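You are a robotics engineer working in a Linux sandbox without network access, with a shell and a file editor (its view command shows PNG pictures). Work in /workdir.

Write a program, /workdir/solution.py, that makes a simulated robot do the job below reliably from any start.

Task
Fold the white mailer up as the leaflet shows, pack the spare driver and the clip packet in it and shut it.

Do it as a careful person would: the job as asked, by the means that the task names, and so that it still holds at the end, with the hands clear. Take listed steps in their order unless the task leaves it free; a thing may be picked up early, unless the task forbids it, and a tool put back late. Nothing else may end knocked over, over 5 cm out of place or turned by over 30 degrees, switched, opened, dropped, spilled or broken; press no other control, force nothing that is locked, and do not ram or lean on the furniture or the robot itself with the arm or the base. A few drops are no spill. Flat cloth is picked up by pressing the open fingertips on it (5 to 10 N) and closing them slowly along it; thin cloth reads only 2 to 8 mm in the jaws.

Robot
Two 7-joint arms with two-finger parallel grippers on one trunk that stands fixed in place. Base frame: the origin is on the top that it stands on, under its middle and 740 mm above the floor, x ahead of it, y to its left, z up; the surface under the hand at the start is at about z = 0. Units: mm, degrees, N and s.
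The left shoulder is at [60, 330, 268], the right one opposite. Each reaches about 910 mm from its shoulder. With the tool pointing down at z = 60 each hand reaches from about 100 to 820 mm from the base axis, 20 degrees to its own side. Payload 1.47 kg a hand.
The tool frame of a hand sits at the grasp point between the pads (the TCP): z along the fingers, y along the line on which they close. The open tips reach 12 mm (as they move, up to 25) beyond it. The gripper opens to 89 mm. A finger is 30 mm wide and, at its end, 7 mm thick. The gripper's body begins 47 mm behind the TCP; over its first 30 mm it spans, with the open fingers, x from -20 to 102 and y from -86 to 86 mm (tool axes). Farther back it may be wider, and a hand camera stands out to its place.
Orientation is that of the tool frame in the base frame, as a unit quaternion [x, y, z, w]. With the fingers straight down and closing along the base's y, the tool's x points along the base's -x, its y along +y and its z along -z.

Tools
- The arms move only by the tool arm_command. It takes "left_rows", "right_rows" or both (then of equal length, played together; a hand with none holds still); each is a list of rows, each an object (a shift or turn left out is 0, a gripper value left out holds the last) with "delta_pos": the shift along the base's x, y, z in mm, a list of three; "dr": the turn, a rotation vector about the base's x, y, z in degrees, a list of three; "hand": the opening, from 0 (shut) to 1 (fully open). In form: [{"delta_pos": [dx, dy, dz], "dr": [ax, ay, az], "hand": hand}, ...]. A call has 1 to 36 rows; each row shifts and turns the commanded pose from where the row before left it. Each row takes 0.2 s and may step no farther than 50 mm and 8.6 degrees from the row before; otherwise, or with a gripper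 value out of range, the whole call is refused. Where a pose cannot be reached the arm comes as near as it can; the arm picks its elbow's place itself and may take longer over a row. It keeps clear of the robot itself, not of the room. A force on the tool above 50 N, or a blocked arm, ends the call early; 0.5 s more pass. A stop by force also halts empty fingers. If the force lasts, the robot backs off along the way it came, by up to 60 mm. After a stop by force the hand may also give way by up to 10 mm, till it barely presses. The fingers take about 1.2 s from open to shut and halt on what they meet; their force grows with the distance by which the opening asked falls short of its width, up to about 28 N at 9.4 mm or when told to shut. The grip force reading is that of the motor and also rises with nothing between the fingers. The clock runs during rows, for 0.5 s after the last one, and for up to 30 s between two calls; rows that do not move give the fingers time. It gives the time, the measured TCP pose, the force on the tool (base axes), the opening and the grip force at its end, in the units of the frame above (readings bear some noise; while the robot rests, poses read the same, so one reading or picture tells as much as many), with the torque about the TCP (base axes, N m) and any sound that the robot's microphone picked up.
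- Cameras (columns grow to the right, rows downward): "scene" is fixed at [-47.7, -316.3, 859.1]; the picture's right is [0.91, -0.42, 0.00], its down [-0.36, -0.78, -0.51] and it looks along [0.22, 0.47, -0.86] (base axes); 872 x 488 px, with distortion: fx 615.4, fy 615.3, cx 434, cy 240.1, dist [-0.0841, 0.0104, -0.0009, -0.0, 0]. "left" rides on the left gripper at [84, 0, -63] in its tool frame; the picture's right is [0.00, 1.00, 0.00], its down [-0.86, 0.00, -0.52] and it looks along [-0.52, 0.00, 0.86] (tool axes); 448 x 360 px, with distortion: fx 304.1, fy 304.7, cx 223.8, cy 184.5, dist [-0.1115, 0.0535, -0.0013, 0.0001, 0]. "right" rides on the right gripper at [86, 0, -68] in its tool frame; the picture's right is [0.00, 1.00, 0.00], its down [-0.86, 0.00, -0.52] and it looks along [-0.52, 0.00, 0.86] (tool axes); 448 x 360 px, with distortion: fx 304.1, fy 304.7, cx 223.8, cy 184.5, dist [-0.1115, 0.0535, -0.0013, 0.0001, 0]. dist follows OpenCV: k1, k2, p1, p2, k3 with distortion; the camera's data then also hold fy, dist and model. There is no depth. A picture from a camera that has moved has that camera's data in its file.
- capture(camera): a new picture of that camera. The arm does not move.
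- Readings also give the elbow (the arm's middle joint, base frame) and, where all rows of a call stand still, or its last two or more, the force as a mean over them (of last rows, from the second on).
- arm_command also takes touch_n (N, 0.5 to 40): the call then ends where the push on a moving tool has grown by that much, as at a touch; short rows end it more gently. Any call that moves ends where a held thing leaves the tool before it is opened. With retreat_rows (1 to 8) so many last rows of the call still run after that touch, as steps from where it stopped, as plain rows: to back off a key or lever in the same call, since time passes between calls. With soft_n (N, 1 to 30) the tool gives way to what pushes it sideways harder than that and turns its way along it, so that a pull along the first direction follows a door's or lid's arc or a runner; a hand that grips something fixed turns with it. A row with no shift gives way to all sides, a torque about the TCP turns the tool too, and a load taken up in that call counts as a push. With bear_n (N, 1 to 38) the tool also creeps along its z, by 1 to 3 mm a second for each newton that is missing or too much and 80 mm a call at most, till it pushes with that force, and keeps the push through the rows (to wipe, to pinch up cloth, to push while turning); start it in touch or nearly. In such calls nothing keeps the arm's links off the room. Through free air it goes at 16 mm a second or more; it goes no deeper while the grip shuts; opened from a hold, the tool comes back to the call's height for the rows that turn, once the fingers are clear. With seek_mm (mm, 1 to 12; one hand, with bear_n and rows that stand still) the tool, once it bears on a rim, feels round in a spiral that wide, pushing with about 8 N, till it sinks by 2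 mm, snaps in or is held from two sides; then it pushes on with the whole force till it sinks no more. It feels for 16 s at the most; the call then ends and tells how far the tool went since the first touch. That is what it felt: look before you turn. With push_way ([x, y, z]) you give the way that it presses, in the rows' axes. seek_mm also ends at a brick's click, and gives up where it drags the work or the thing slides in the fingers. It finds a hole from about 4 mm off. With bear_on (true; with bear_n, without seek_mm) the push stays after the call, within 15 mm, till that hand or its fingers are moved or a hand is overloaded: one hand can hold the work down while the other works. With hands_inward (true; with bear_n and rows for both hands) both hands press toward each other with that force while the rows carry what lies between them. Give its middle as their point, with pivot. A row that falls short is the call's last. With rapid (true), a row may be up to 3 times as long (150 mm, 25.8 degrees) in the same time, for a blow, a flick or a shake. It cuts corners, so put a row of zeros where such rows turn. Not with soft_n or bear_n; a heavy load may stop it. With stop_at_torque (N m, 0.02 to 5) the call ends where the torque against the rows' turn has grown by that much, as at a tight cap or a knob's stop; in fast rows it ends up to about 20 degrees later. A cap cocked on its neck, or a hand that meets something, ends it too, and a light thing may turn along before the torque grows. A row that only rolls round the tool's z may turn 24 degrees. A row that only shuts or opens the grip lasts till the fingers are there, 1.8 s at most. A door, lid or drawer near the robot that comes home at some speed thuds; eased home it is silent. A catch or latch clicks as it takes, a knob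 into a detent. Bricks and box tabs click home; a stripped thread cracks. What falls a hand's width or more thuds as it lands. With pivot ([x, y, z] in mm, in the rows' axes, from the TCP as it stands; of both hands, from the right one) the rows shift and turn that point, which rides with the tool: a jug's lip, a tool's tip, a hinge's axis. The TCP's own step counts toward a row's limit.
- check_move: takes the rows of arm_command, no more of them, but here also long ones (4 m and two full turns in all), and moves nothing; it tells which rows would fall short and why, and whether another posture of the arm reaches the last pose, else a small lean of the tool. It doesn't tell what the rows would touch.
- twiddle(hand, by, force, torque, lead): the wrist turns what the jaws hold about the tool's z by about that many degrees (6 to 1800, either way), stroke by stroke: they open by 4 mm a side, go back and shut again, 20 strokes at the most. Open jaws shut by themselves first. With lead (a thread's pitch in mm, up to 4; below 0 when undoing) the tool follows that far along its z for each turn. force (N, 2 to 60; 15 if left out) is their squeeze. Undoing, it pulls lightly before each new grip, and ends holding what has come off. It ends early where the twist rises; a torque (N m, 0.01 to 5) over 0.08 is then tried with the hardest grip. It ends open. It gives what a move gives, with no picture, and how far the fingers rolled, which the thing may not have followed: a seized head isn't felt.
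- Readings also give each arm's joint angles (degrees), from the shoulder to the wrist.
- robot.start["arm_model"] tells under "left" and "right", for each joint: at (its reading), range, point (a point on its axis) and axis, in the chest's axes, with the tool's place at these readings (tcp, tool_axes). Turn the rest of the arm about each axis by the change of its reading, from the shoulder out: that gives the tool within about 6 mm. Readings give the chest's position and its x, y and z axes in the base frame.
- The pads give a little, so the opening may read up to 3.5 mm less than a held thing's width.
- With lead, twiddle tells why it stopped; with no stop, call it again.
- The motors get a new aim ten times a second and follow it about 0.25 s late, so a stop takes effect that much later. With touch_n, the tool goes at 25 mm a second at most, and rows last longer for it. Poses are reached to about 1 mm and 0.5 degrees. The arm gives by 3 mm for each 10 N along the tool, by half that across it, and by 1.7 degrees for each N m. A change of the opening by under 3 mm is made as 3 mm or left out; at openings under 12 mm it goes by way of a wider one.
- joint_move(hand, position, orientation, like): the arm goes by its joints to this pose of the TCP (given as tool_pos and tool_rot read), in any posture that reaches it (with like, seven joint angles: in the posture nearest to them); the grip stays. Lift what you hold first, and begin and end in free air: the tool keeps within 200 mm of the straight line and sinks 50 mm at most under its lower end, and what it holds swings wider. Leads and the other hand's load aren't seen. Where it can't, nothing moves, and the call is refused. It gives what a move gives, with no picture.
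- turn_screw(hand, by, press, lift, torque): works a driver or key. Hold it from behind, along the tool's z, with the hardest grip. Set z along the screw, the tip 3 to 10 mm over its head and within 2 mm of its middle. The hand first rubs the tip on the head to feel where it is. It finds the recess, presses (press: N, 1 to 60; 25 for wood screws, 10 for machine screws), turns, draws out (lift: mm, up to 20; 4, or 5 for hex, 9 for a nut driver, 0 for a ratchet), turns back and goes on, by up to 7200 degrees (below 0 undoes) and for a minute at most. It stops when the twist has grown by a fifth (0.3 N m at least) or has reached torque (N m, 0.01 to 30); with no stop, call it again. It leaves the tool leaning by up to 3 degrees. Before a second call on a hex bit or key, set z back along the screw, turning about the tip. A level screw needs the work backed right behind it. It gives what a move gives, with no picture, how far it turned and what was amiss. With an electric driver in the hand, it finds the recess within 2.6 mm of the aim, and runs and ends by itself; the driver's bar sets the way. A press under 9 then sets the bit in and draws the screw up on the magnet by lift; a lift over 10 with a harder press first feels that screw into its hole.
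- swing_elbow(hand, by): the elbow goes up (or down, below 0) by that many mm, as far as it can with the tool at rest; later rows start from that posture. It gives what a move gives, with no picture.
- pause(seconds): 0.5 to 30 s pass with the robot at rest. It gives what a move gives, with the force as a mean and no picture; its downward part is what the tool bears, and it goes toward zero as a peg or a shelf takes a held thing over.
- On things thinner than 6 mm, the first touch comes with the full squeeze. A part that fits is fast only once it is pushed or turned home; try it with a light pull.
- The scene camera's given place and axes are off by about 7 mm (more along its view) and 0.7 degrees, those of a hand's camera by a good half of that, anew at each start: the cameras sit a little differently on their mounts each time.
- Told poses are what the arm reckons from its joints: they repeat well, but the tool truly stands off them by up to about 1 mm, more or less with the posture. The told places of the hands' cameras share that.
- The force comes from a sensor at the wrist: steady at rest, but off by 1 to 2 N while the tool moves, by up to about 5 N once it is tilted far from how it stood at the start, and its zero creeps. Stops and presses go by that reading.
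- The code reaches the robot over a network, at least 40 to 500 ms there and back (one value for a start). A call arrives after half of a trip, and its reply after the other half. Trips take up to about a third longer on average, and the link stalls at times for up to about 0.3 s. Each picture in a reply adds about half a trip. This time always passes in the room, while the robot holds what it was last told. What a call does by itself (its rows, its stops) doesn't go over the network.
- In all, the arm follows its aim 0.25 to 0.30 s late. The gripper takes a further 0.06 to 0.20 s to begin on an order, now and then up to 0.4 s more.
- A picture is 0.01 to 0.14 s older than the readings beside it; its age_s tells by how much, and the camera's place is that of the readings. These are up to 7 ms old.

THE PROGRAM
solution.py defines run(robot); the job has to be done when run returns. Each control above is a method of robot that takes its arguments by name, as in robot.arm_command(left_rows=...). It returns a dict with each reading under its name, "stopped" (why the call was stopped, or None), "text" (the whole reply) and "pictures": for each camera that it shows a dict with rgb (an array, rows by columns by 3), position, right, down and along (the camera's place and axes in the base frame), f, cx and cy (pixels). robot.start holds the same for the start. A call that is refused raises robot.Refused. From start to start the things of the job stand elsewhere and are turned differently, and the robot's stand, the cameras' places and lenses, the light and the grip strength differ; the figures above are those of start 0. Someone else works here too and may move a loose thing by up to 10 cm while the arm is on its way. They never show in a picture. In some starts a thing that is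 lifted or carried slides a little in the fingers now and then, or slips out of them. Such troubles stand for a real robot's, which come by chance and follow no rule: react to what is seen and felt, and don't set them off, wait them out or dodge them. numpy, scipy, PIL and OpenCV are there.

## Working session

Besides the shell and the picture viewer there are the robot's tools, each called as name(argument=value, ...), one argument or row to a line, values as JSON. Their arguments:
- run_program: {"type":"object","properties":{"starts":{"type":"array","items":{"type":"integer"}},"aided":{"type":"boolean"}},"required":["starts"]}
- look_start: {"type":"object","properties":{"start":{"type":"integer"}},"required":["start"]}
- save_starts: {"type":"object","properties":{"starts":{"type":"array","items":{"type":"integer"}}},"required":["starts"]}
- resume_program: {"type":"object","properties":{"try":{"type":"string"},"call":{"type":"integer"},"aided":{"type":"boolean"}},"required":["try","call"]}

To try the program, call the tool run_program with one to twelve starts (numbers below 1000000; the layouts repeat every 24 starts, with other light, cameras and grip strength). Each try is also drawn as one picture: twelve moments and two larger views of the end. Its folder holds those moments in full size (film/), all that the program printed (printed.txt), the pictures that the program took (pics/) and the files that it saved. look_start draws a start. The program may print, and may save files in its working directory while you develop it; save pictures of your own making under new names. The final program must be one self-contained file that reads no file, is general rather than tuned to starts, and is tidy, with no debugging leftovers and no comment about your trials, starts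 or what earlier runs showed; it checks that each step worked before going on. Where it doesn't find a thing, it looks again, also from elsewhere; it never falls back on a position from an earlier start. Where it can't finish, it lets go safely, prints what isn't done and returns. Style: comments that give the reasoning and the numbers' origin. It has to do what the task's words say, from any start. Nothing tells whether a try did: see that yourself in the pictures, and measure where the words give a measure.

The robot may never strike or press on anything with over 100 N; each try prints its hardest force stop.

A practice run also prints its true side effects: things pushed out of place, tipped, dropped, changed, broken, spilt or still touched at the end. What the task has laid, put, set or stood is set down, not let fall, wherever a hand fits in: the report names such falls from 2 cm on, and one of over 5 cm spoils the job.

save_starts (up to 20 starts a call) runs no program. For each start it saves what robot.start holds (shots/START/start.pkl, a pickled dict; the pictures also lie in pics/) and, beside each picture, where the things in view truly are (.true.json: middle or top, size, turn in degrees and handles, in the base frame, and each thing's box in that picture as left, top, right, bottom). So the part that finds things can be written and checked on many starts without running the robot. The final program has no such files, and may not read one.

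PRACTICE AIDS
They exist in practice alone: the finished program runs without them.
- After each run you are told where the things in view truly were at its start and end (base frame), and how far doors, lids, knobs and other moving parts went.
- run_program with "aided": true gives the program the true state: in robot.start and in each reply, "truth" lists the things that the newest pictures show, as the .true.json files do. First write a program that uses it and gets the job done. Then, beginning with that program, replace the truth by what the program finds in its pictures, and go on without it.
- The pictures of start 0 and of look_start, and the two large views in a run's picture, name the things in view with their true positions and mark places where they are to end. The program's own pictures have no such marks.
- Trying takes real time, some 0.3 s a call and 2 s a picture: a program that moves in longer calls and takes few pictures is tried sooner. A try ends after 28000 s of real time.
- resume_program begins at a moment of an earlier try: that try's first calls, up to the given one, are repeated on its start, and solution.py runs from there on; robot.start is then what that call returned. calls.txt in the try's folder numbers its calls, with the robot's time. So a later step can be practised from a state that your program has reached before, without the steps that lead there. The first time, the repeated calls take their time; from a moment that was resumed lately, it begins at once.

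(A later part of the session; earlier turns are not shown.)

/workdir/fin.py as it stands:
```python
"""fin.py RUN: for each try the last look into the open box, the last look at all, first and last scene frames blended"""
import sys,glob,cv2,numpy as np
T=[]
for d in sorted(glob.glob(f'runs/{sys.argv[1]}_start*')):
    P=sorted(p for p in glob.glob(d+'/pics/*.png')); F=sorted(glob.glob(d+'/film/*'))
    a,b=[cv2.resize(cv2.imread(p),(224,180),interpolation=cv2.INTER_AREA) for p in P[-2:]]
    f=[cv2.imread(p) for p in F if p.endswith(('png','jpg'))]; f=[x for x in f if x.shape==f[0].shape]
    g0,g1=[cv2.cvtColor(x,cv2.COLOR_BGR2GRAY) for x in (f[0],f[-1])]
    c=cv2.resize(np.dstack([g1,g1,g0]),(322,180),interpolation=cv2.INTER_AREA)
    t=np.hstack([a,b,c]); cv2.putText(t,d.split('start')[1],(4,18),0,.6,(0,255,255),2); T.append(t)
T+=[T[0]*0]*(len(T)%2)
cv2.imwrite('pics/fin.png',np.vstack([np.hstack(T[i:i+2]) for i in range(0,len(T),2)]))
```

run_program(
  starts=[272,273,274,275,276,277,278,279],
)

```text
start 272: the program ran to its end; ended at 897 s after 485 calls; force stops 1, the hardest at 50 N; side effects: none; picture: runs/067_start272/film.png
truly, at the start (base frame, mm): white mailer middle [110.0, -185.0, 2.0], turned -27.0 degrees; spare driver middle [273.0, 117.0, 11.0], turned -140.0 degrees; white mailer inside top [112.0, -182.0, 3.0], turned -27.0 degrees; clip packet middle [181.0, -511.0, 9.0], turned -83.0 degrees; leaflet middle [509.0, -15.0, 133.0], turned -89.0 degrees; white mailer right lid wing middle [267.0, -87.0, 2.0], turned to 0.0 degrees (shut 90.0, open 0.0); white mailer tuck flap middle [217.0, 24.0, 2.0], turned to -0.0 degrees (shut 90.0, open 0.0); white mailer right back ear middle [237.0, -161.0, 2.0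], turned to 0.0 degrees (shut 90.0, open 0.0); white mailer lid middle [183.0, -43.0, 2.0], turned to -0.0 degrees (shut 90.0, open 0.0)
truly, at the end (base frame, mm): 
truly, parts that move: white mailer right lid wing turns from 90 (shut) to 0 (open) degrees: 0 at the start, -1.5 to 92.7 on the way, 92.4 at the end; white mailer tuck flap turns from 90 (shut) to 0 (open) degrees: -0 at the start, -33.5 to 120.4 on the way, 88.1 at the end; white mailer right back ear turns from 90 (shut) to 0 (open) degrees: 0 at the start, -2.5 to 151.9 on the way, 89.4 at the end; white mailer lid turns from 90 (shut) to 0 (open) degrees: -0 at the start, -13.1 to 91.5 on the way, 91.5 at the end; white mailer right front ear turns from 90 (shut) to 0 (open) degrees: -0 at the start, -2.7 to 161.5 on the way, 89.4 at the end; white mailer right inner wall turns from 90 (shut) to 0 (open) degrees: -0 at the start, -0 to 126.5 on the way, 90.7 at the end; white mailer right wall top turns from 90 (shut) to 0 (open) degrees: -0 at the start, -0.1 to 94.7 on the way, 88.4 at the end; white mailer right outer wall turns from 90 (shut) to 0 (open) degrees: -0 at the start, -0.1 to 90.5 on the way, 89.6 at the end
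The mailer is packed and shut.

start 273: the program ran to its end; ended at 917 s after 504 calls; force stops 0; side effects: none; picture: runs/067_start273/film.png
truly, at the start (base frame, mm): white mailer middle [102.0, 154.0, 2.0], turned -122.0 degrees; spare driver middle [197.0, 433.0, 11.0], turned 169.0 degrees; white mailer inside top [105.0, 151.0, 3.0], turned -122.0 degrees; clip packet middle [236.0, -105.0, 9.0], turned 168.0 degrees; leaflet middle [481.0, 115.0, 133.0], turned -83.0 degrees; white mailer tuck flap middle [300.0, 28.0, 2.0], turned to -0.0 degrees (shut 90.0, open 0.0); white mailer left lid wing middle [287.0, 149.0, 2.0], turned to 0.0 degrees (shut 90.0, open 0.0); white mailer lid middle [237.0, 68.0, 2.0], turned to -0.0 degrees (shut 90.0, open 0.0); white mailer left back ear middle [223.0, 197.0, 2.0], turned to 0.0 degrees (shut 90.0, open 0.0); white mailer right lid wing middle [186.0, -12.0, 2.0], turned to 0.0 degrees (shut 90.0, open 0.0); white mailer back wall middle [170.0, 110.0, 2.0], turned to -0.0 degrees (shut 90.0, open 0.0); white mailer left outer wall middle [163.0, 251.0, 2.0], turned to -0.0 degrees (shut 90.0, open 0.0); white mailer left wall top middle [182.0, 280.0, 2.0], turned to -0.0 degrees (shut 90.0, open 0.0); white mailer left inner wall middle [200.0, 309.0, 2.0], turned to -0.0 degrees (shut 90.0, open 0.0); white mailer right back ear middle [115.0, 26.0, 2.0], turned to 0.0 degrees (shut 90.0, open 0.0)
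truly, at the end (base frame, mm): white mailer middle [302.0, 18.0, 2.0], turned -92.0 degrees; spare driver middle [305.0, 51.0, 14.0], turned -2.0 degrees; white mailer inside top [306.0, 18.0, 3.0], turned -92.0 degrees; clip packet middle [303.0, -9.0, 12.0], turned 178.0 degrees
truly, parts that move: white mailer tuck flap turns from 90 (shut) to 0 (open) degrees: -0 at the start, -33.6 to 120.7 on the way, 88.1 at the end; white mailer left lid wing turns from 90 (shut) to 0 (open) degrees: 0 at the start, -1.3 to 93.9 on the way, 93.6 at the end; white mailer lid turns from 90 (shut) to 0 (open) degrees: -0 at the start, -14 to 91.5 on the way, 91.5 at the end; white mailer left back ear turns from 90 (shut) to 0 (open) degrees: 0 at the start, -2.6 to 151.3 on the way, 89.4 at the end; white mailer right lid wing turns from 90 (shut) to 0 (open) degrees: 0 at the start, -1.4 to 93.2 on the way, 93 at the end; white mailer back wall turns from 90 (shut) to 0 (open) degrees: -0 at the start, -0 to 136.5 on the way, 91.2 at the end; white mailer left outer wall turns from 90 (shut) to 0 (open) degrees: -0 at the start, -6.2 to 90.5 on the way, 89.6 at the end; white mailer left wall top turns from 90 (shut) to 0 (open) degrees: -0 at the start, -0.7 to 94.6 on the way, 88.3 at the end
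The mailer is packed and shut.

start 274: the program ran to its end; ended at 945 s after 506 calls; force stops 0; side effects: none; picture: runs/067_start274/film.png
truly, at the start (base frame, mm): white mailer middle [74.0, 161.0, 2.0], turned -146.0 degrees; spare driver middle [176.0, 384.0, 11.0], turned -137.0 degrees; white mailer inside top [77.0, 158.0, 3.0], turned -146.0 degrees; clip packet middle [52.0, -113.0, 9.0], turned -115.0 degrees; leaflet middle [524.0, 220.0, 133.0], turned -85.0 degrees; white mailer left lid wing middle [242.0, 82.0, 2.0], turned to 0.0 degrees (shut 90.0, open 0.0); white mailer tuck flap middle [205.0, -33.0, 2.0], turned to -0.0 degrees (shut 90.0, open 0.0); white mailer left back ear middle [203.0, 152.0, 2.0], turned to 0.0 degrees (shut 90.0, open 0.0); white mailer lid middle [163.0, 29.0, 2.0], turned to -0.0 degrees (shut 90.0, open 0.0); white mailer left inner wall middle [227.0, 264.0, 2.0], turned to -0.0 degrees (shut 90.0, open 0.0); white mailer left wall top middle [199.0, 245.0, 2.0], turned to -0.0 degrees (shut 90.0, open 0.0); white mailer back wall middle [120.0, 94.0, 2.0], turned to -0.0 degrees (shut 90.0, open 0.0); white mailer left outer wall middle [170.0, 225.0, 2.0], turned to -0.0 degrees (shut 90.0, open 0.0); white mailer right lid wing middle [84.0, -24.0, 2.0], turned to 0.0 degrees (shut 90.0, open 0.0)
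truly, at the end (base frame, mm): white mailer middle [299.0, 18.0, 2.0], turned -92.0 degrees; spare driver middle [305.0, 51.0, 14.0], turned -3.0 degrees; white mailer inside top [303.0, 18.0, 3.0], turned -92.0 degrees; clip packet middle [301.0, -9.0, 12.0], turned -1.0 degrees
truly, parts that move: white mailer left lid wing turns from 90 (shut) to 0 (open) degrees: 0 at the start, -1.4 to 94.4 on the way, 94.1 at the end; white mailer tuck flap turns from 90 (shut) to 0 (open) degrees: -0 at the start, -33.4 to 121.2 on the way, 88.1 at the end; white mailer left back ear turns from 90 (shut) to 0 (open) degrees: 0 at the start, -1.3 to 151.2 on the way, 89.4 at the end; white mailer lid turns from 90 (shut) to 0 (open) degrees: -0 at the start, -13.5 to 91.5 on the way, 91.5 at the end; white mailer left inner wall turns from 90 (shut) to 0 (open) degrees: -0 at the start, -0 to 124.2 on the way, 90.7 at the end; white mailer left wall top turns from 90 (shut) to 0 (open) degrees: -0 at the start, -1.4 to 94.6 on the way, 88.2 at the end; white mailer back wall turns from 90 (shut) to 0 (open) degrees: -0 at the start, -0.1 to 136.3 on the way, 91.2 at the end; white mailer left outer wall turns from 90 (shut) to 0 (open) degrees: -0 at the start, -0.1 to 90.4 on the way, 89.6 at the end
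The mailer is packed and shut.

start 275: the program ran to its end; ended at 1070 s after 502 calls; force stops 0; side effects: none; picture: runs/067_start275/film.png
truly, at the start (base frame, mm): white mailer middle [109.0, -110.0, 2.0], turned -95.0 degrees; spare driver middle [12.0, 226.0, 11.0], turned 70.0 degrees; white mailer inside top [113.0, -111.0, 3.0], turned -95.0 degrees; clip packet middle [112.0, -496.0, 9.0], turned -130.0 degrees; leaflet middle [505.0, -90.0, 133.0], turned -92.0 degrees; white mailer tuck flap middle [343.0, -129.0, 2.0], turned to -0.0 degrees (shut 90.0, open 0.0); white mailer left lid wing middle [276.0, -28.0, 2.0], turned to 0.0 degrees (shut 90.0, open 0.0); white mailer lid middle [268.0, -123.0, 2.0], turned to -0.0 degrees (shut 90.0, open 0.0); white mailer left back ear middle [196.0, -16.0, 2.0], turned to 0.0 degrees (shut 90.0, open 0.0); white mailer right lid wing middle [260.0, -218.0, 2.0], turned to 0.0 degrees (shut 90.0, open 0.0); white mailer back wall middle [190.0, -117.0, 2.0], turned to -0.0 degrees (shut 90.0, open 0.0)
truly, at the end (base frame, mm): 
truly, parts that move: white mailer tuck flap turns from 90 (shut) to 0 (open) degrees: -0 at the start, -33.4 to 120.7 on the way, 88.1 at the end; white mailer left lid wing turns from 90 (shut) to 0 (open) degrees: 0 at the start, -1.4 to 94.4 on the way, 94.1 at the end; white mailer lid turns from 90 (shut) to 0 (open) degrees: -0 at the start, -13.5 to 91.5 on the way, 91.5 at the end; white mailer left back ear turns from 90 (shut) to 0 (open) degrees: 0 at the start, -2.1 to 152.5 on the way, 89.4 at the end; white mailer right lid wing turns from 90 (shut) to 0 (open) degrees: 0 at the start, -1.4 to 92.9 on the way, 92.6 at the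 end; white mailer back wall turns from 90 (shut) to 0 (open) degrees: -0 at the start, -0.1 to 136.1 on the way, 91.2 at the end; white mailer right back ear turns from 90 (shut) to 0 (open) degrees: 0 at the start, -1.3 to 151 on the way, 89.4 at the end; white mailer left outer wall turns from 90 (shut) to 0 (open) degrees: -0 at the start, -4.9 to 90.5 on the way, 89.6 at the end
The mailer is packed and shut.

start 276: the program ran to its end; ended at 942 s after 500 calls; force stops 0; side effects: none; picture: runs/067_start276/film.png
truly, at the start (base frame, mm): white mailer middle [83.0, 175.0, 2.0], turned -114.0 degrees; spare driver middle [211.0, 572.0, 11.0], turned -9.0 degrees; white mailer inside top [86.0, 173.0, 3.0], turned -114.0 degrees; white mailer tuck flap middle [298.0, 81.0, 2.0], turned to -0.0 degrees (shut 90.0, open 0.0); leaflet middle [488.0, 310.0, 133.0], turned -75.0 degrees; white mailer lid middle [229.0, 111.0, 2.0], turned to -0.0 degrees (shut 90.0, open 0.0); white mailer right lid wing middle [191.0, 25.0, 2.0], turned to 0.0 degrees (shut 90.0, open 0.0); white mailer left lid wing middle [266.0, 199.0, 2.0], turned to 0.0 degrees (shut 90.0, open 0.0); white mailer back wall middle [157.0, 143.0, 2.0], turned to -0.0 degrees (shut 90.0, open 0.0); white mailer right back ear middle [115.0, 51.0, 2.0], turned to 0.0 degrees (shut 90.0, open 0.0); white mailer left back ear middle [196.0, 236.0, 2.0], turned to 0.0 degrees (shut 90.0, open 0.0)
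truly, at the end (base frame, mm): white mailer middle [299.0, 18.0, 2.0], turned -92.0 degrees; spare driver middle [302.0, 51.0, 14.0], turned 177.0 degrees; white mailer inside top [303.0, 18.0, 3.0], turned -92.0 degrees; clip packet middle [300.0, -10.0, 12.0], turned 178.0 degrees; leaflet middle [488.0, 310.0, 133.0], turned -75.0 degrees
truly, parts that move: white mailer tuck flap turns from 90 (shut) to 0 (open) degrees: -0 at the start, -32.9 to 120.6 on the way, 88.1 at the end; white mailer lid turns from 90 (shut) to 0 (open) degrees: -0 at the start, -13.6 to 91.5 on the way, 91.5 at the end; white mailer right lid wing turns from 90 (shut) to 0 (open) degrees: 0 at the start, -1.5 to 92.8 on the way, 92.7 at the end; white mailer left lid wing turns from 90 (shut) to 0 (open) degrees: 0 at the start, -1.4 to 92.8 on the way, 92.5 at the end; white mailer back wall turns from 90 (shut) to 0 (open) degrees: -0 at the start, -0 to 136.3 on the way, 91.2 at the end; white mailer right back ear turns from 90 (shut) to 0 (open) degrees: 0 at the start, -2.4 to 150.9 on the way, 89.4 at the end; white mailer left back ear turns from 90 (shut) to 0 (open) degrees: 0 at the start, -2.4 to 150.9 on the way, 89.4 at the end; white mailer left inner wall turns from 90 (shut) to 0 (open) degrees: -0 at the start, -0 to 109.6 on the way, 89.7 at the end
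The mailer is packed and shut.

start 277: the program ran to its end; ended at 993 s after 486 calls; force stops 0; side effects: none; picture: runs/067_start277/film.png
truly, at the start (base frame, mm): white mailer middle [137.0, -154.0, 2.0], turned -102.0 degrees; spare driver middle [168.0, 160.0, 11.0], turned 41.0 degrees; white mailer inside top [141.0, -155.0, 3.0], turned -102.0 degrees; clip packet middle [248.0, -499.0, 9.0], turned -85.0 degrees; leaflet middle [524.0, -144.0, 133.0], turned -93.0 degrees; white mailer left lid wing middle [312.0, -93.0, 2.0], turned to 0.0 degrees (shut 90.0, open 0.0); white mailer left back ear middle [234.0, -71.0, 2.0], turned to 0.0 degrees (shut 90.0, open 0.0); white mailer tuck flap middle [367.0, -201.0, 2.0], turned to -0.0 degrees (shut 90.0, open 0.0); white mailer lid middle [293.0, -186.0, 2.0], turned to -0.0 degrees (shut 90.0, open 0.0); white mailer back wall middle [216.0, -171.0, 2.0], turned to -0.0 degrees (shut 90.0, open 0.0); white mailer left inner wall middle [174.0, 26.0, 2.0], turned to -0.0 degrees (shut 90.0, open 0.0); white mailer left wall top middle [167.0, -8.0, 2.0], turned to -0.0 degrees (shut 90.0, open 0.0); white mailer left outer wall middle [160.0, -42.0, 2.0], turned to -0.0 degrees (shut 90.0, open 0.0); white mailer right lid wing middle [274.0, -279.0, 2.0], turned to 0.0 degrees (shut 90.0, open 0.0); white mailer right back ear middle [194.0, -269.0, 2.0], turned to 0.0 degrees (shut 90.0, open 0.0)
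truly, at the end (base frame, mm): 
truly, parts that move: white mailer left lid wing turns from 90 (shut) to 0 (open) degrees: 0 at the start, -1.5 to 92.8 on the way, 92.6 at the end; white mailer left back ear turns from 90 (shut) to 0 (open) degrees: 0 at the start, -2.4 to 152.7 on the way, 89.4 at the end; white mailer tuck flap turns from 90 (shut) to 0 (open) degrees: -0 at the start, -33.3 to 121.4 on the way, 88.1 at the end; white mailer lid turns from 90 (shut) to 0 (open) degrees: -0 at the start, -13.5 to 91.5 on the way, 91.5 at the end; white mailer back wall turns from 90 (shut) to 0 (open) degrees: -0 at the start, -0.1 to 136.3 on the way, 91.2 at the end; white mailer left inner wall turns from 90 (shut) to 0 (open) degrees: -0 at the start, -0 to 125.2 on the way, 88.6 at the end; white mailer left wall top turns from 90 (shut) to 0 (open) degrees: -0 at the start, -1.6 to 94.6 on the way, 90.7 at the end; white mailer left outer wall turns from 90 (shut) to 0 (open) degrees: -0 at the start, -5.1 to 90.5 on the way, 89.6 at the end
The mailer is packed and shut.

start 278: the program ran to its end; ended at 1065 s after 519 calls; force stops 0; side effects: none; picture: runs/067_start278/film.png
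truly, at the start (base frame, mm): white mailer middle [3.0, 166.0, 2.0], turned -112.0 degrees; spare driver middle [162.0, 438.0, 11.0], turned 154.0 degrees; white mailer inside top [7.0, 165.0, 3.0], turned -112.0 degrees; leaflet middle [412.0, 272.0, 133.0], turned -77.0 degrees; white mailer tuck flap middle [221.0, 79.0, 2.0], turned to -0.0 degrees (shut 90.0, open 0.0); white mailer lid middle [151.0, 107.0, 2.0], turned to -0.0 degrees (shut 90.0, open 0.0); white mailer left lid wing middle [186.0, 195.0, 2.0], turned to 0.0 degrees (shut 90.0, open 0.0); white mailer right lid wing middle [116.0, 19.0, 2.0], turned to 0.0 degrees (shut 90.0, open 0.0); white mailer back wall middle [78.0, 136.0, 2.0], turned to -0.0 degrees (shut 90.0, open 0.0)
truly, at the end (base frame, mm): white mailer middle [297.0, -3.0, 2.0], turned -83.0 degrees; spare driver middle [300.0, 31.0, 14.0], turned -175.0 degrees; white mailer inside top [301.0, -2.0, 3.0], turned -83.0 degrees; clip packet middle [305.0, -29.0, 12.0], turned -172.0 degrees; leaflet middle [412.0, 272.0, 133.0], turned -77.0 degrees
truly, parts that move: white mailer tuck flap turns from 90 (shut) to 0 (open) degrees: -0 at the start, -33.7 to 121.5 on the way, 88.1 at the end; white mailer lid turns from 90 (shut) to 0 (open) degrees: -0 at the start, -13.6 to 91.5 on the way, 91.5 at the end; white mailer left lid wing turns from 90 (shut) to 0 (open) degrees: 0 at the start, -1.3 to 93 on the way, 92.7 at the end; white mailer right lid wing turns from 90 (shut) to 0 (open) degrees: 0 at the start, -1.5 to 93.3 on the way, 93.1 at the end; white mailer back wall turns from 90 (shut) to 0 (open) degrees: -0 at the start, -0 to 136.2 on the way, 91.2 at the end; white mailer right back ear turns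 from 90 (shut) to 0 (open) degrees: 0 at the start, -1.3 to 152.2 on the way, 89.4 at the end; white mailer left back ear turns from 90 (shut) to 0 (open) degrees: 0 at the start, -2.2 to 146.7 on the way, 89.4 at the end; white mailer right outer wall turns from 90 (shut) to 0 (open) degrees: -0 at the start, -0.1 to 90.5 on the way, 89.6 at the end
The mailer is packed and shut.

start 279: the program ran to its end; ended at 1007 s after 504 calls; force stops 0; side effects: none; picture: runs/067_start279/film.png
truly, at the start (base frame, mm): white mailer middle [140.0, 175.0, 2.0], turned -57.0 degrees; spare driver middle [175.0, 524.0, 11.0], turned -131.0 degrees; white mailer inside top [144.0, 177.0, 3.0], turned -57.0 degrees; clip packet middle [99.0, -60.0, 9.0], turned 171.0 degrees; leaflet middle [516.0, 186.0, 133.0], turned -96.0 degrees; white mailer right lid wing middle [325.0, 183.0, 2.0], turned to 0.0 degrees (shut 90.0, open 0.0); white mailer right back ear middle [262.0, 133.0, 2.0], turned to 0.0 degrees (shut 90.0, open 0.0); white mailer right inner wall middle [241.0, 21.0, 2.0], turned to -0.0 degrees (shut 90.0, open 0.0); white mailer right wall top middle [223.0, 49.0, 2.0], turned to -0.0 degrees (shut 90.0, open 0.0); white mailer right outer wall middle [203.0, 79.0, 2.0], turned to -0.0 degrees (shut 90.0, open 0.0); white mailer tuck flap middle [337.0, 303.0, 2.0], turned to -0.0 degrees (shut 90.0, open 0.0); white mailer lid middle [274.0, 262.0, 2.0], turned to -0.0 degrees (shut 90.0, open 0.0); white mailer back wall middle [208.0, 219.0, 2.0], turned to -0.0 degrees (shut 90.0, open 0.0); white mailer right front ear middle [130.0, 47.0, 2.0], turned to -0.0 degrees (shut 90.0, open 0.0); white mailer left lid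 wing middle [221.0, 341.0, 2.0], turned to 0.0 degrees (shut 90.0, open 0.0); white mailer left back ear middle [151.0, 303.0, 2.0], turned to 0.0 degrees (shut 90.0, open 0.0)
truly, at the end (base frame, mm): white mailer middle [297.0, 18.0, 2.0], turned -92.0 degrees; spare driver middle [301.0, 50.0, 14.0], turned -1.0 degrees; white mailer inside top [301.0, 18.0, 3.0], turned -92.0 degrees; clip packet middle [300.0, -10.0, 12.0], turned -1.0 degrees
truly, parts that move: white mailer right lid wing turns from 90 (shut) to 0 (open) degrees: 0 at the start, -1.4 to 93.6 on the way, 93.4 at the end; white mailer right back ear turns from 90 (shut) to 0 (open) degrees: 0 at the start, -1.3 to 151.5 on the way, 89.4 at the end; white mailer right inner wall turns from 90 (shut) to 0 (open) degrees: -0 at the start, -0 to 125 on the way, 88.4 at the end; white mailer right wall top turns from 90 (shut) to 0 (open) degrees: -0 at the start, -0.3 to 94.7 on the way, 90.9 at the end; white mailer right outer wall turns from 90 (shut) to 0 (open) degrees: -0 at the start, -0.2 to 90.5 on the way, 89.6 at the end; white mailer tuck flap turns from 90 (shut) to 0 (open) degrees: -0 at the start, -33.5 to 121.7 on the way, 88.1 at the end; white mailer lid turns from 90 (shut) to 0 (open) degrees: -0 at the start, -13.8 to 91.5 on the way, 91.5 at the end; white mailer back wall turns from 90 (shut) to 0 (open) degrees: -0 at the start, -0.1 to 136.4 on the way, 91.2 at the end
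The mailer is packed and shut.
```

```bash
cd /workdir && md5sum solution.py old/final_v8.py && export OMP_NUM_THREADS=1 OPENBLAS_NUM_THREADS=1 PYTHONPATH=$PYTHONPATH:. && python fin.py 067
```

```text
952f7d3b243d09c8e7c523f6fc5ba56f  solution.py
952f7d3b243d09c8e7c523f6fc5ba56f  old/final_v8.py
```

View /workdir/pics/fin.png

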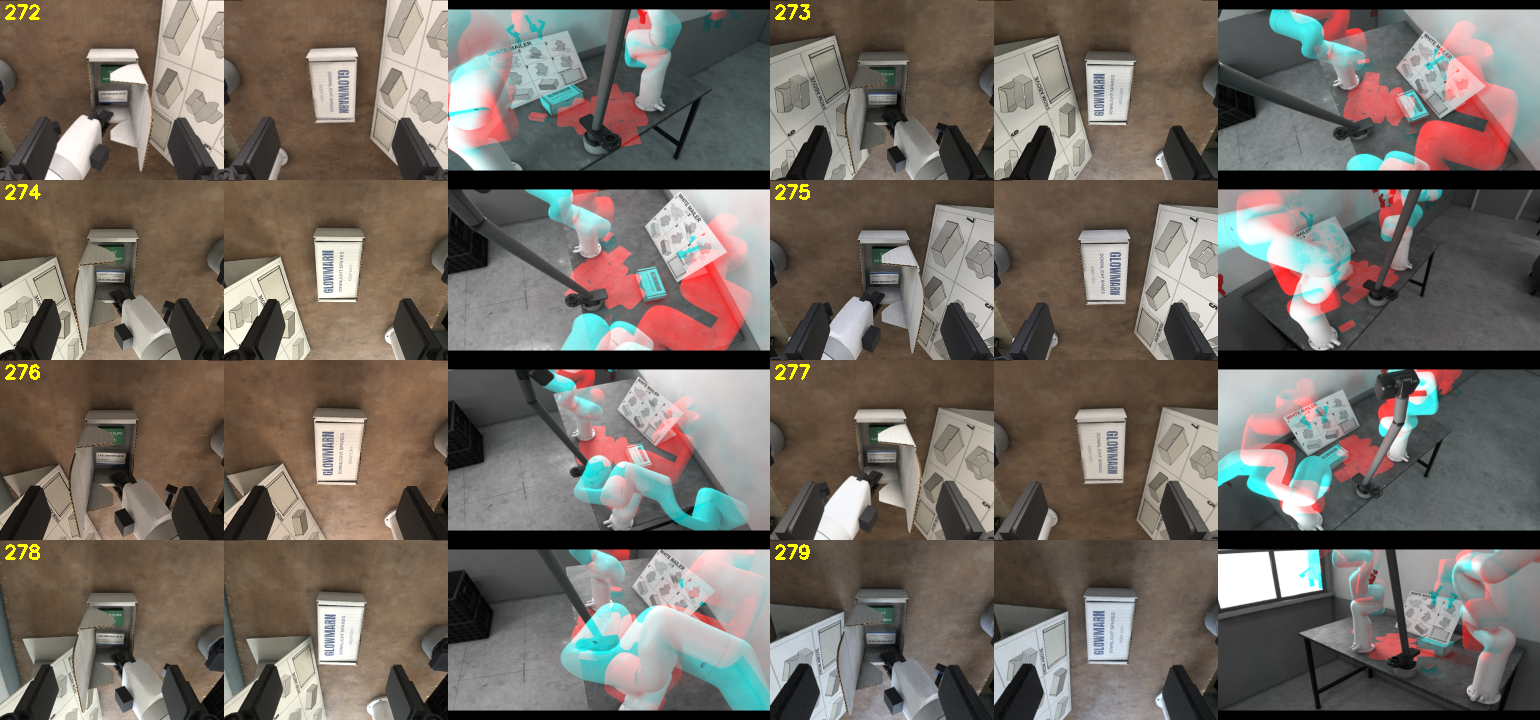

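run_program(
  starts=[280,281,282,283,284,285,286,287],
)

```text
start 280: the program ran to its end; ended at 895 s after 487 calls; force stops 0; side effects: none; picture: runs/068_start280/film.png
truly, at the start (base frame, mm): white mailer middle [177.0, -19.0, 2.0], turned -71.0 degrees; spare driver middle [233.0, 309.0, 11.0], turned 16.0 degrees; white mailer inside top [181.0, -18.0, 3.0], turned -71.0 degrees; clip packet middle [277.0, -317.0, 9.0], turned -105.0 degrees; leaflet middle [545.0, -7.0, 133.0], turned -90.0 degrees; white mailer tuck flap middle [398.0, 59.0, 2.0], turned to -0.0 degrees (shut 90.0, open 0.0); white mailer left lid wing middle [295.0, 123.0, 2.0], turned to 0.0 degrees (shut 90.0, open 0.0); white mailer lid middle [327.0, 34.0, 2.0], turned to -0.0 degrees (shut 90.0, open 0.0); white mailer right lid wing middle [358.0, -56.0, 2.0], turned to 0.0 degrees (shut 90.0, open 0.0); white mailer left back ear middle [218.0, 103.0, 2.0], turned to 0.0 degrees (shut 90.0, open 0.0); white mailer back wall middle [253.0, 8.0, 2.0], turned to -0.0 degrees (shut 90.0, open 0.0); white mailer left outer wall middle [138.0, 89.0, 2.0], turned to -0.0 degrees (shut 90.0, open 0.0); white mailer right front ear middle [136.0, -141.0, 2.0], turned to -0.0 degrees (shut 90.0, open 0.0); white mailer left wall top middle [127.0, 122.0, 2.0], turned to -0.0 degrees (shut 90.0, open 0.0); white mailer left inner wall middle [116.0, 154.0, 2.0], turned to -0.0 degrees (shut 90.0, open 0.0); white mailer front wall middle [101.0, -46.0, 2.0], turned to 0.0 degrees (shut 90.0, open 0.0)
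truly, at the end (base frame, mm): white mailer middle [298.0, -20.0, 2.0], turned -88.0 degrees
truly, parts that move: white mailer tuck flap turns from 90 (shut) to 0 (open) degrees: -0 at the start, -33.2 to 121.1 on the way, 88.1 at the end; white mailer left lid wing turns from 90 (shut) to 0 (open) degrees: 0 at the start, -1.3 to 93.1 on the way, 92.9 at the end; white mailer lid turns from 90 (shut) to 0 (open) degrees: -0 at the start, -13.6 to 91.5 on the way, 91.5 at the end; white mailer right lid wing turns from 90 (shut) to 0 (open) degrees: 0 at the start, -1.4 to 93.6 on the way, 93.3 at the end; white mailer left back ear turns from 90 (shut) to 0 (open) degrees: 0 at the start, -2.1 to 152.5 on the way, 89.4 at the end; white mailer back wall turns from 90 (shut) to 0 (open) degrees: -0 at the start, -0.1 to 136.1 on the way, 91.2 at the end; white mailer left outer wall turns from 90 (shut) to 0 (open) degrees: -0 at the start, -4.8 to 90.5 on the way, 89.6 at the end; white mailer right front ear turns from 90 (shut) to 0 (open) degrees: -0 at the start, -3.3 to 159.8 on the way, 89.4 at the end
Could not draw the blank out: the spare driver is not in the jaws.
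The mailer is packed and shut.

start 281: the program ran to its end; ended at 284 s after 105 calls; force stops 0; side effects: none; picture: runs/068_start281/film.png
truly, at the start (base frame, mm): white mailer middle [122.0, -175.0, 2.0], turned 127.0 degrees; spare driver middle [185.0, -573.0, 11.0], turned -94.0 degrees; white mailer inside top [119.0, -177.0, 3.0], turned 127.0 degrees; clip packet middle [37.0, 135.0, 9.0], turned 83.0 degrees; white mailer left front ear middle [246.0, -208.0, 2.0], turned to -0.0 degrees (shut 90.0, open 0.0); white mailer front wall middle [186.0, -126.0, 2.0], turned to 0.0 degrees (shut 90.0, open 0.0); white mailer left outer wall middle [191.0, -267.0, 2.0], turned to -0.0 degrees (shut 90.0, open 0.0); white mailer left wall top middle [212.0, -294.0, 2.0], turned to -0.0 degrees (shut 90.0, open 0.0); white mailer right front ear middle [124.0, -46.0, 2.0], turned to -0.0 degrees (shut 90.0, open 0.0); white mailer left inner wall middle [232.0, -322.0, 2.0], turned to -0.0 degrees (shut 90.0, open 0.0)
truly, at the end (base frame, mm): white mailer middle [122.0, -175.0, 2.0], turned 127.0 degrees; spare driver middle [185.0, -573.0, 11.0], turned -94.0 degrees; white mailer inside top [119.0, -177.0, 3.0], turned 127.0 degrees; clip packet middle [37.0, 135.0, 9.0], turned 83.0 degrees; white mailer left inner wall middle [232.0, -322.0, 2.0], turned to -0.0 degrees (shut 90.0, open 0.0); white mailer left wall top middle [212.0, -294.0, 2.0], turned to -0.0 degrees (shut 90.0, open 0.0); white mailer left outer wall middle [191.0, -267.0, 2.0], turned to -0.0 degrees (shut 90.0, open 0.0); white mailer left back ear middle [120.0, -303.0, 2.0], turned to 0.0 degrees (shut 90.0, open 0.0)
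truly, parts that move: white mailer left front ear turns from 90 (shut) to 0 (open) degrees: -0 at the start, -0 to -0 on the way, -0 at the end; white mailer front wall turns from 90 (shut) to 0 (open) degrees: 0 at the start, 0 to 0 on the way, 0 at the end; white mailer left outer wall turns from 90 (shut) to 0 (open) degrees: -0 at the start, -0 to -0 on the way, -0 at the end; white mailer left wall top turns from 90 (shut) to 0 (open) degrees: -0 at the start, -0 to -0 on the way, -0 at the end; white mailer right front ear turns from 90 (shut) to 0 (open) degrees: -0 at the start, -0 to -0 on the way, -0 at the end; white mailer left inner wall turns from 90 (shut) to 0 (open) degrees: -0 at the start, -0 to -0 on the way, -0 at the end; white mailer left back ear turns from 90 (shut) to 0 (open) degrees: 0 at the start, 0 to 0 on the way, 0 at the end; white mailer right outer wall turns from 90 (shut) to 0 (open) degrees: -0 at the start, -0 to -0 on the way, -0 at the end
Could not plan the work: there is no room to fold the mailer.
Could not plan the work: there is no room to fold the mailer.
Could not plan the work: there is no room to fold the mailer.
Could not plan the work: there is no room to fold the mailer.
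Could not plan the work: there is no room to fold the mailer.
Not done: plan the work, draw the blank out, fold up the back wall, fold up the front wall, fold in the first ears, fold in the other ears, roll the first side wall in, roll the other side wall in, pack the spare driver, pack the clip packet, fold in the first wing, fold in the other wing, fold the tuck flap, shut the lid.

start 282: the program ran to its end; ended at 967 s after 517 calls; force stops 1, the hardest at 50 N; side effects: none; picture: runs/068_start282/film.png
truly, at the start (base frame, mm): white mailer middle [21.0, 174.0, 2.0], turned -107.0 degrees; spare driver middle [150.0, 465.0, 11.0], turned 75.0 degrees; white mailer inside top [25.0, 173.0, 3.0], turned -107.0 degrees; clip packet middle [187.0, -109.0, 9.0], turned 120.0 degrees; leaflet middle [422.0, 262.0, 133.0], turned -91.0 degrees; white mailer tuck flap middle [246.0, 107.0, 2.0], turned to -0.0 degrees (shut 90.0, open 0.0); white mailer lid middle [174.0, 129.0, 2.0], turned to -0.0 degrees (shut 90.0, open 0.0); white mailer right lid wing middle [146.0, 38.0, 2.0], turned to 0.0 degrees (shut 90.0, open 0.0); white mailer left lid wing middle [201.0, 220.0, 2.0], turned to 0.0 degrees (shut 90.0, open 0.0)
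truly, at the end (base frame, mm): white mailer middle [259.0, -2.0, 2.0], turned -81.0 degrees; spare driver middle [258.0, 30.0, 14.0], turned -173.0 degrees; white mailer inside top [263.0, -1.0, 3.0], turned -81.0 degrees; clip packet middle [265.0, -30.0, 12.0], turned -171.0 degrees; leaflet middle [422.0, 262.0, 133.0], turned -90.0 degrees
truly, parts that move: white mailer tuck flap turns from 90 (shut) to 0 (open) degrees: -0 at the start, -33.2 to 119.1 on the way, 88.1 at the end; white mailer lid turns from 90 (shut) to 0 (open) degrees: -0 at the start, -13.2 to 91.5 on the way, 91.5 at the end; white mailer right lid wing turns from 90 (shut) to 0 (open) degrees: 0 at the start, -1.4 to 93.2 on the way, 92.9 at the end; white mailer left lid wing turns from 90 (shut) to 0 (open) degrees: 0 at the start, -1.5 to 93.7 on the way, 93.3 at the end; white mailer left inner wall turns from 90 (shut) to 0 (open) degrees: -0 at the start, -0 to 126.3 on the way, 91.9 at the end; white mailer back wall turns from 90 (shut) to 0 (open) degrees: -0 at the start, -0 to 136.3 on the way, 91.2 at the end; white mailer right inner wall turns from 90 (shut) to 0 (open) degrees: -0 at the start, -0 to 126.6 on the way, 88.7 at the end; white mailer right back ear turns from 90 (shut) to 0 (open) degrees: 0 at the start, -2.3 to 150.4 on the way, 89.4 at the end
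The mailer is packed and shut.

start 283: the program ran to its end; ended at 877 s after 488 calls; force stops 1, the hardest at 50 N; side effects: none; picture: runs/068_start283/film.png
truly, at the start (base frame, mm): white mailer middle [74.0, 164.0, 2.0], turned -90.0 degrees; spare driver middle [60.0, 615.0, 11.0], turned 146.0 degrees; clip packet middle [160.0, -75.0, 9.0], turned 74.0 degrees; leaflet middle [507.0, 163.0, 133.0], turned -81.0 degrees; white mailer tuck flap middle [309.0, 163.0, 2.0], turned to -0.0 degrees (shut 90.0, open 0.0); white mailer right lid wing middle [232.0, 68.0, 2.0], turned to 0.0 degrees (shut 90.0, open 0.0); white mailer lid middle [234.0, 163.0, 2.0], turned to -0.0 degrees (shut 90.0, open 0.0); white mailer left lid wing middle [234.0, 258.0, 2.0], turned to 0.0 degrees (shut 90.0, open 0.0); white mailer right back ear middle [152.0, 63.0, 2.0], turned to 0.0 degrees (shut 90.0, open 0.0); white mailer back wall middle [155.0, 164.0, 2.0], turned to -0.0 degrees (shut 90.0, open 0.0)
truly, at the end (base frame, mm): white mailer middle [300.0, 19.0, 2.0], turned -92.0 degrees; spare driver middle [305.0, 50.0, 14.0], turned -2.0 degrees; white mailer inside top [304.0, 19.0, 3.0], turned -92.0 degrees; clip packet middle [302.0, -9.0, 12.0], turned 179.0 degrees
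truly, parts that move: white mailer tuck flap turns from 90 (shut) to 0 (open) degrees: -0 at the start, -35 to 120.2 on the way, 88.1 at the end; white mailer right lid wing turns from 90 (shut) to 0 (open) degrees: 0 at the start, -1.1 to 93.1 on the way, 93 at the end; white mailer lid turns from 90 (shut) to 0 (open) degrees: -0 at the start, -13.5 to 91.5 on the way, 91.5 at the end; white mailer left lid wing turns from 90 (shut) to 0 (open) degrees: 0 at the start, -1.4 to 93 on the way, 92.8 at the end; white mailer right back ear turns from 90 (shut) to 0 (open) degrees: 0 at the start, -2.9 to 151.7 on the way, 89.4 at the end; white mailer back wall turns from 90 (shut) to 0 (open) degrees: -0 at the start, -0.1 to 136.7 on the way, 91.2 at the end; white mailer left back ear turns from 90 (shut) to 0 (open) degrees: 0 at the start, -1.3 to 151.2 on the way, 89.4 at the end; white mailer left inner wall turns from 90 (shut) to 0 (open) degrees: -0 at the start, -0 to 127.7 on the way, 91.5 at the end
The mailer is packed and shut.

start 284: the program ran to its end; ended at 992 s after 507 calls; force stops 0; side effects: none; picture: runs/068_start284/film.png
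truly, at the start (base frame, mm): white mailer middle [52.0, -164.0, 2.0], turned -118.0 degrees; spare driver middle [144.0, 97.0, 11.0], turned -56.0 degrees; white mailer inside top [55.0, -166.0, 3.0], turned -118.0 degrees; clip packet middle [193.0, -480.0, 9.0], turned 120.0 degrees; leaflet middle [495.0, -171.0, 133.0], turned -92.0 degrees; white mailer left lid wing middle [236.0, -154.0, 2.0], turned to 0.0 degrees (shut 90.0, open 0.0); white mailer tuck flap middle [259.0, -273.0, 2.0], turned to -0.0 degrees (shut 90.0, open 0.0); white mailer left back ear middle [169.0, -111.0, 2.0], turned to 0.0 degrees (shut 90.0, open 0.0); white mailer lid middle [193.0, -238.0, 2.0], turned to -0.0 degrees (shut 90.0, open 0.0); white mailer left inner wall middle [137.0, -1.0, 2.0], turned to -0.0 degrees (shut 90.0, open 0.0); white mailer left wall top middle [121.0, -31.0, 2.0], turned to -0.0 degrees (shut 90.0, open 0.0); white mailer left outer wall middle [105.0, -62.0, 2.0], turned to -0.0 degrees (shut 90.0, open 0.0); white mailer back wall middle [123.0, -202.0, 2.0], turned to -0.0 degrees (shut 90.0, open 0.0)
truly, at the end (base frame, mm): 
truly, parts that move: white mailer left lid wing turns from 90 (shut) to 0 (open) degrees: 0 at the start, -1.4 to 93.7 on the way, 93.4 at the end; white mailer tuck flap turns from 90 (shut) to 0 (open) degrees: -0 at the start, -33.6 to 122.9 on the way, 88.1 at the end; white mailer left back ear turns from 90 (shut) to 0 (open) degrees: 0 at the start, -2.3 to 151.8 on the way, 89.4 at the end; white mailer lid turns from 90 (shut) to 0 (open) degrees: -0 at the start, -13.4 to 91.5 on the way, 91.5 at the end; white mailer left inner wall turns from 90 (shut) to 0 (open) degrees: -0 at the start,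 -0 to 127.2 on the way, 88.5 at the end; white mailer left wall top turns from 90 (shut) to 0 (open) degrees: -0 at the start, -0.1 to 94.7 on the way, 90.8 at the end; white mailer left outer wall turns from 90 (shut) to 0 (open) degrees: -0 at the start, -0.2 to 90.5 on the way, 89.6 at the end; white mailer back wall turns from 90 (shut) to 0 (open) degrees: -0 at the start, -0.1 to 136.3 on the way, 91.2 at the end
The mailer is packed and shut.

start 285: the program ran to its end; ended at 1072 s after 516 calls; force stops 0; side effects: none; picture: runs/068_start285/film.png
truly, at the start (base frame, mm): white mailer middle [136.0, 177.0, 2.0], turned -37.0 degrees; spare driver middle [139.0, 619.0, 11.0], turned -29.0 degrees; white mailer inside top [139.0, 180.0, 3.0], turned -37.0 degrees; clip packet middle [276.0, -118.0, 9.0], turned 162.0 degrees; leaflet middle [503.0, 222.0, 133.0], turned -83.0 degrees; white mailer right inner wall middle [283.0, 66.0, 2.0], turned to -0.0 degrees (shut 90.0, open 0.0); white mailer right wall top middle [256.0, 87.0, 2.0], turned to -0.0 degrees (shut 90.0, open 0.0); white mailer right outer wall middle [228.0, 108.0, 2.0], turned to -0.0 degrees (shut 90.0, open 0.0); white mailer right back ear middle [265.0, 179.0, 2.0], turned to 0.0 degrees (shut 90.0, open 0.0); white mailer right front ear middle [169.0, 53.0, 2.0], turned to -0.0 degrees (shut 90.0, open 0.0); white mailer right lid wing middle [308.0, 247.0, 2.0], turned to 0.0 degrees (shut 90.0, open 0.0); white mailer back wall middle [185.0, 241.0, 2.0], turned to -0.0 degrees (shut 90.0, open 0.0); white mailer lid middle [233.0, 304.0, 2.0], turned to -0.0 degrees (shut 90.0, open 0.0); white mailer front wall middle [88.0, 113.0, 2.0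], turned to 0.0 degrees (shut 90.0, open 0.0); white mailer left lid wing middle [157.0, 361.0, 2.0], turned to 0.0 degrees (shut 90.0, open 0.0); white mailer tuck flap middle [278.0, 364.0, 2.0], turned to -0.0 degrees (shut 90.0, open 0.0)
truly, at the end (base frame, mm): white mailer middle [300.0, 18.0, 2.0], turned -92.0 degrees; spare driver middle [306.0, 51.0, 14.0], turned -3.0 degrees; white mailer inside top [304.0, 18.0, 3.0], turned -92.0 degrees; clip packet middle [301.0, -9.0, 12.0], turned -2.0 degrees; leaflet middle [503.0, 222.0, 133.0], turned -83.0 degrees
truly, parts that move: white mailer right inner wall turns from 90 (shut) to 0 (open) degrees: -0 at the start, -0 to 127.4 on the way, 88.7 at the end; white mailer right wall top turns from 90 (shut) to 0 (open) degrees: -0 at the start, -5.1 to 94.6 on the way, 90.6 at the end; white mailer right outer wall turns from 90 (shut) to 0 (open) degrees: -0 at the start, -7.2 to 90.5 on the way, 89.6 at the end; white mailer right back ear turns from 90 (shut) to 0 (open) degrees: 0 at the start, -2.7 to 152 on the way, 89.4 at the end; white mailer right front ear turns from 90 (shut) to 0 (open) degrees: -0 at the start, -2.6 to 160.8 on the way, 89.4 at the end; white mailer right lid wing turns from 90 (shut) to 0 (open) degrees: 0 at the start, -1.5 to 92.4 on the way, 92.2 at the end; white mailer back wall turns from 90 (shut) to 0 (open) degrees: -0 at the start, -0.2 to 136.5 on the way, 91.2 at the end; white mailer lid turns from 90 (shut) to 0 (open) degrees: -0 at the start, -13.6 to 91.5 on the way, 91.5 at the end
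The mailer is packed and shut.

start 286: the program ran to its end; ended at 994 s after 506 calls; force stops 0; side effects: none; picture: runs/068_start286/film.png
truly, at the start (base frame, mm): white mailer middle [95.0, 155.0, 2.0], turned -104.0 degrees; spare driver middle [300.0, 402.0, 11.0], turned -128.0 degrees; white mailer inside top [99.0, 154.0, 3.0], turned -104.0 degrees; clip packet middle [131.0, -121.0, 9.0], turned 71.0 degrees; white mailer tuck flap middle [323.0, 99.0, 2.0], turned to -0.0 degrees (shut 90.0, open 0.0); leaflet middle [521.0, 241.0, 133.0], turned -96.0 degrees; white mailer lid middle [250.0, 117.0, 2.0], turned to -0.0 degrees (shut 90.0, open 0.0); white mailer right lid wing middle [227.0, 25.0, 2.0], turned to 0.0 degrees (shut 90.0, open 0.0); white mailer left lid wing middle [272.0, 210.0, 2.0], turned to 0.0 degrees (shut 90.0, open 0.0); white mailer back wall middle [174.0, 136.0, 2.0], turned to -0.0 degrees (shut 90.0, open 0.0); white mailer right back ear middle [148.0, 38.0, 2.0], turned to 0.0 degrees (shut 90.0, open 0.0); white mailer left back ear middle [196.0, 235.0, 2.0], turned to 0.0 degrees (shut 90.0, open 0.0); white mailer right outer wall middle [68.0, 44.0, 2.0], turned to -0.0 degrees (shut 90.0, open 0.0); white mailer right wall top middle [59.0, 10.0, 2.0], turned to -0.0 degrees (shut 90.0, open 0.0)
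truly, at the end (base frame, mm): white mailer middle [299.0, 19.0, 2.0], turned -91.0 degrees; spare driver middle [303.0, 52.0, 14.0], turned -2.0 degrees; white mailer inside top [303.0, 19.0, 3.0], turned -91.0 degrees; clip packet middle [305.0, -7.0, 12.0], turned 178.0 degrees; leaflet middle [521.0, 241.0, 133.0], turned -96.0 degrees
truly, parts that move: white mailer tuck flap turns from 90 (shut) to 0 (open) degrees: -0 at the start, -33.1 to 120.6 on the way, 88.1 at the end; white mailer lid turns from 90 (shut) to 0 (open) degrees: -0 at the start, -13.2 to 91.5 on the way, 91.5 at the end; white mailer right lid wing turns from 90 (shut) to 0 (open) degrees: 0 at the start, -1.4 to 92.7 on the way, 92.5 at the end; white mailer left lid wing turns from 90 (shut) to 0 (open) degrees: 0 at the start, -1.4 to 93.5 on the way, 93.3 at the end; white mailer back wall turns from 90 (shut) to 0 (open) degrees: -0 at the start, -0.1 to 136.2 on the way, 91.2 at the end; white mailer right back ear turns from 90 (shut) to 0 (open) degrees: 0 at the start, -1.3 to 151 on the way, 89.4 at the end; white mailer left back ear turns from 90 (shut) to 0 (open) degrees: 0 at the start, -2.3 to 151.4 on the way, 89.4 at the end; white mailer right outer wall turns from 90 (shut) to 0 (open) degrees: -0 at the start, -0.2 to 90.5 on the way, 89.6 at the end
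Could not pack the spare driver: the spare driver has been moved.
The mailer is packed and shut.

start 287: the program ran to its end; ended at 921 s after 488 calls; force stops 0; side effects: none; picture: runs/068_start287/film.png
truly, at the start (base frame, mm): white mailer middle [114.0, -165.0, 2.0], turned -89.0 degrees; spare driver middle [198.0, 90.0, 11.0], turned 177.0 degrees; white mailer inside top [118.0, -165.0, 3.0], turned -89.0 degrees; clip packet middle [17.0, -561.0, 9.0], turned 22.0 degrees; leaflet middle [501.0, -257.0, 133.0], turned -92.0 degrees; white mailer tuck flap middle [348.0, -161.0, 2.0], turned to -0.0 degrees (shut 90.0, open 0.0); white mailer left lid wing middle [271.0, -67.0, 2.0], turned to 0.0 degrees (shut 90.0, open 0.0); white mailer lid middle [273.0, -162.0, 2.0], turned to -0.0 degrees (shut 90.0, open 0.0); white mailer left back ear middle [191.0, -62.0, 2.0], turned to 0.0 degrees (shut 90.0, open 0.0); white mailer right lid wing middle [275.0, -257.0, 2.0], turned to 0.0 degrees (shut 90.0, open 0.0); white mailer back wall middle [195.0, -164.0, 2.0], turned to -0.0 degrees (shut 90.0, open 0.0); white mailer right back ear middle [195.0, -265.0, 2.0], turned to 0.0 degrees (shut 90.0, open 0.0); white mailer left outer wall middle [112.0, -50.0, 2.0], turned to -0.0 degrees (shut 90.0, open 0.0); white mailer left wall top middle [111.0, -15.0, 2.0], turned to -0.0 degrees (shut 90.0, open 0.0); white mailer left inner wall middle [111.0, 19.0, 2.0], turned to -0.0 degrees (shut 90.0, open 0.0)
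truly, at the end (base frame, mm): leaflet middle [502.0, -257.0, 133.0], turned -92.0 degrees
truly, parts that move: white mailer tuck flap turns from 90 (shut) to 0 (open) degrees: -0 at the start, -33.4 to 122.2 on the way, 88.1 at the end; white mailer left lid wing turns from 90 (shut) to 0 (open) degrees: 0 at the start, -1.4 to 94.4 on the way, 94.2 at the end; white mailer lid turns from 90 (shut) to 0 (open) degrees: -0 at the start, -13.6 to 91.5 on the way, 91.5 at the end; white mailer left back ear turns from 90 (shut) to 0 (open) degrees: 0 at the start, -2.2 to 153.4 on the way, 89.4 at the end; white mailer right lid wing turns from 90 (shut) to 0 (open) degrees: 0 at the start, -1.4 to 94.1 on the way, 93.8 at the end; white mailer back wall turns from 90 (shut) to 0 (open) degrees: -0 at the start, -0.1 to 136.2 on the way, 91.2 at the end; white mailer right back ear turns from 90 (shut) to 0 (open) degrees: 0 at the start, -1.3 to 152.5 on the way, 89.4 at the end; white mailer left outer wall turns from 90 (shut) to 0 (open) degrees: -0 at the start, -4.1 to 90.5 on the way, 89.6 at the end
The mailer is packed and shut.
```

```bash
cd /workdir && export OMP_NUM_THREADS=1 OPENBLAS_NUM_THREADS=1 PYTHONPATH=$PYTHONPATH:. && python fin.py 068; cat fin.py
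```

```text
"""fin.py RUN: for each try the last look into the open box, the last look at all, first and last scene frames blended"""
import sys,glob,cv2,numpy as np
T=[]
for d in sorted(glob.glob(f'runs/{sys.argv[1]}_start*')):
    P=sorted(p for p in glob.glob(d+'/pics/*.png')); F=sorted(glob.glob(d+'/film/*'))
    a,b=[cv2.resize(cv2.imread(p),(224,180),interpolation=cv2.INTER_AREA) for p in P[-2:]]
    f=[cv2.imread(p) for p in F if p.endswith(('png','jpg'))]; f=[x for x in f if x.shape==f[0].shape]
    g0,g1=[cv2.cvtColor(x,cv2.COLOR_BGR2GRAY) for x in (f[0],f[-1])]
    c=cv2.resize(np.dstack([g1,g1,g0]),(322,180),interpolation=cv2.INTER_AREA)
    t=np.hstack([a,b,c]); cv2.putText(t,d.split('start')[1],(4,18),0,.6,(0,255,255),2); T.append(t)
T+=[T[0]*0]*(len(T)%2)
cv2.imwrite('pics/fin.png',np.vstack([np.hstack(T[i:i+2]) for i in range(0,len(T),2)]))
```

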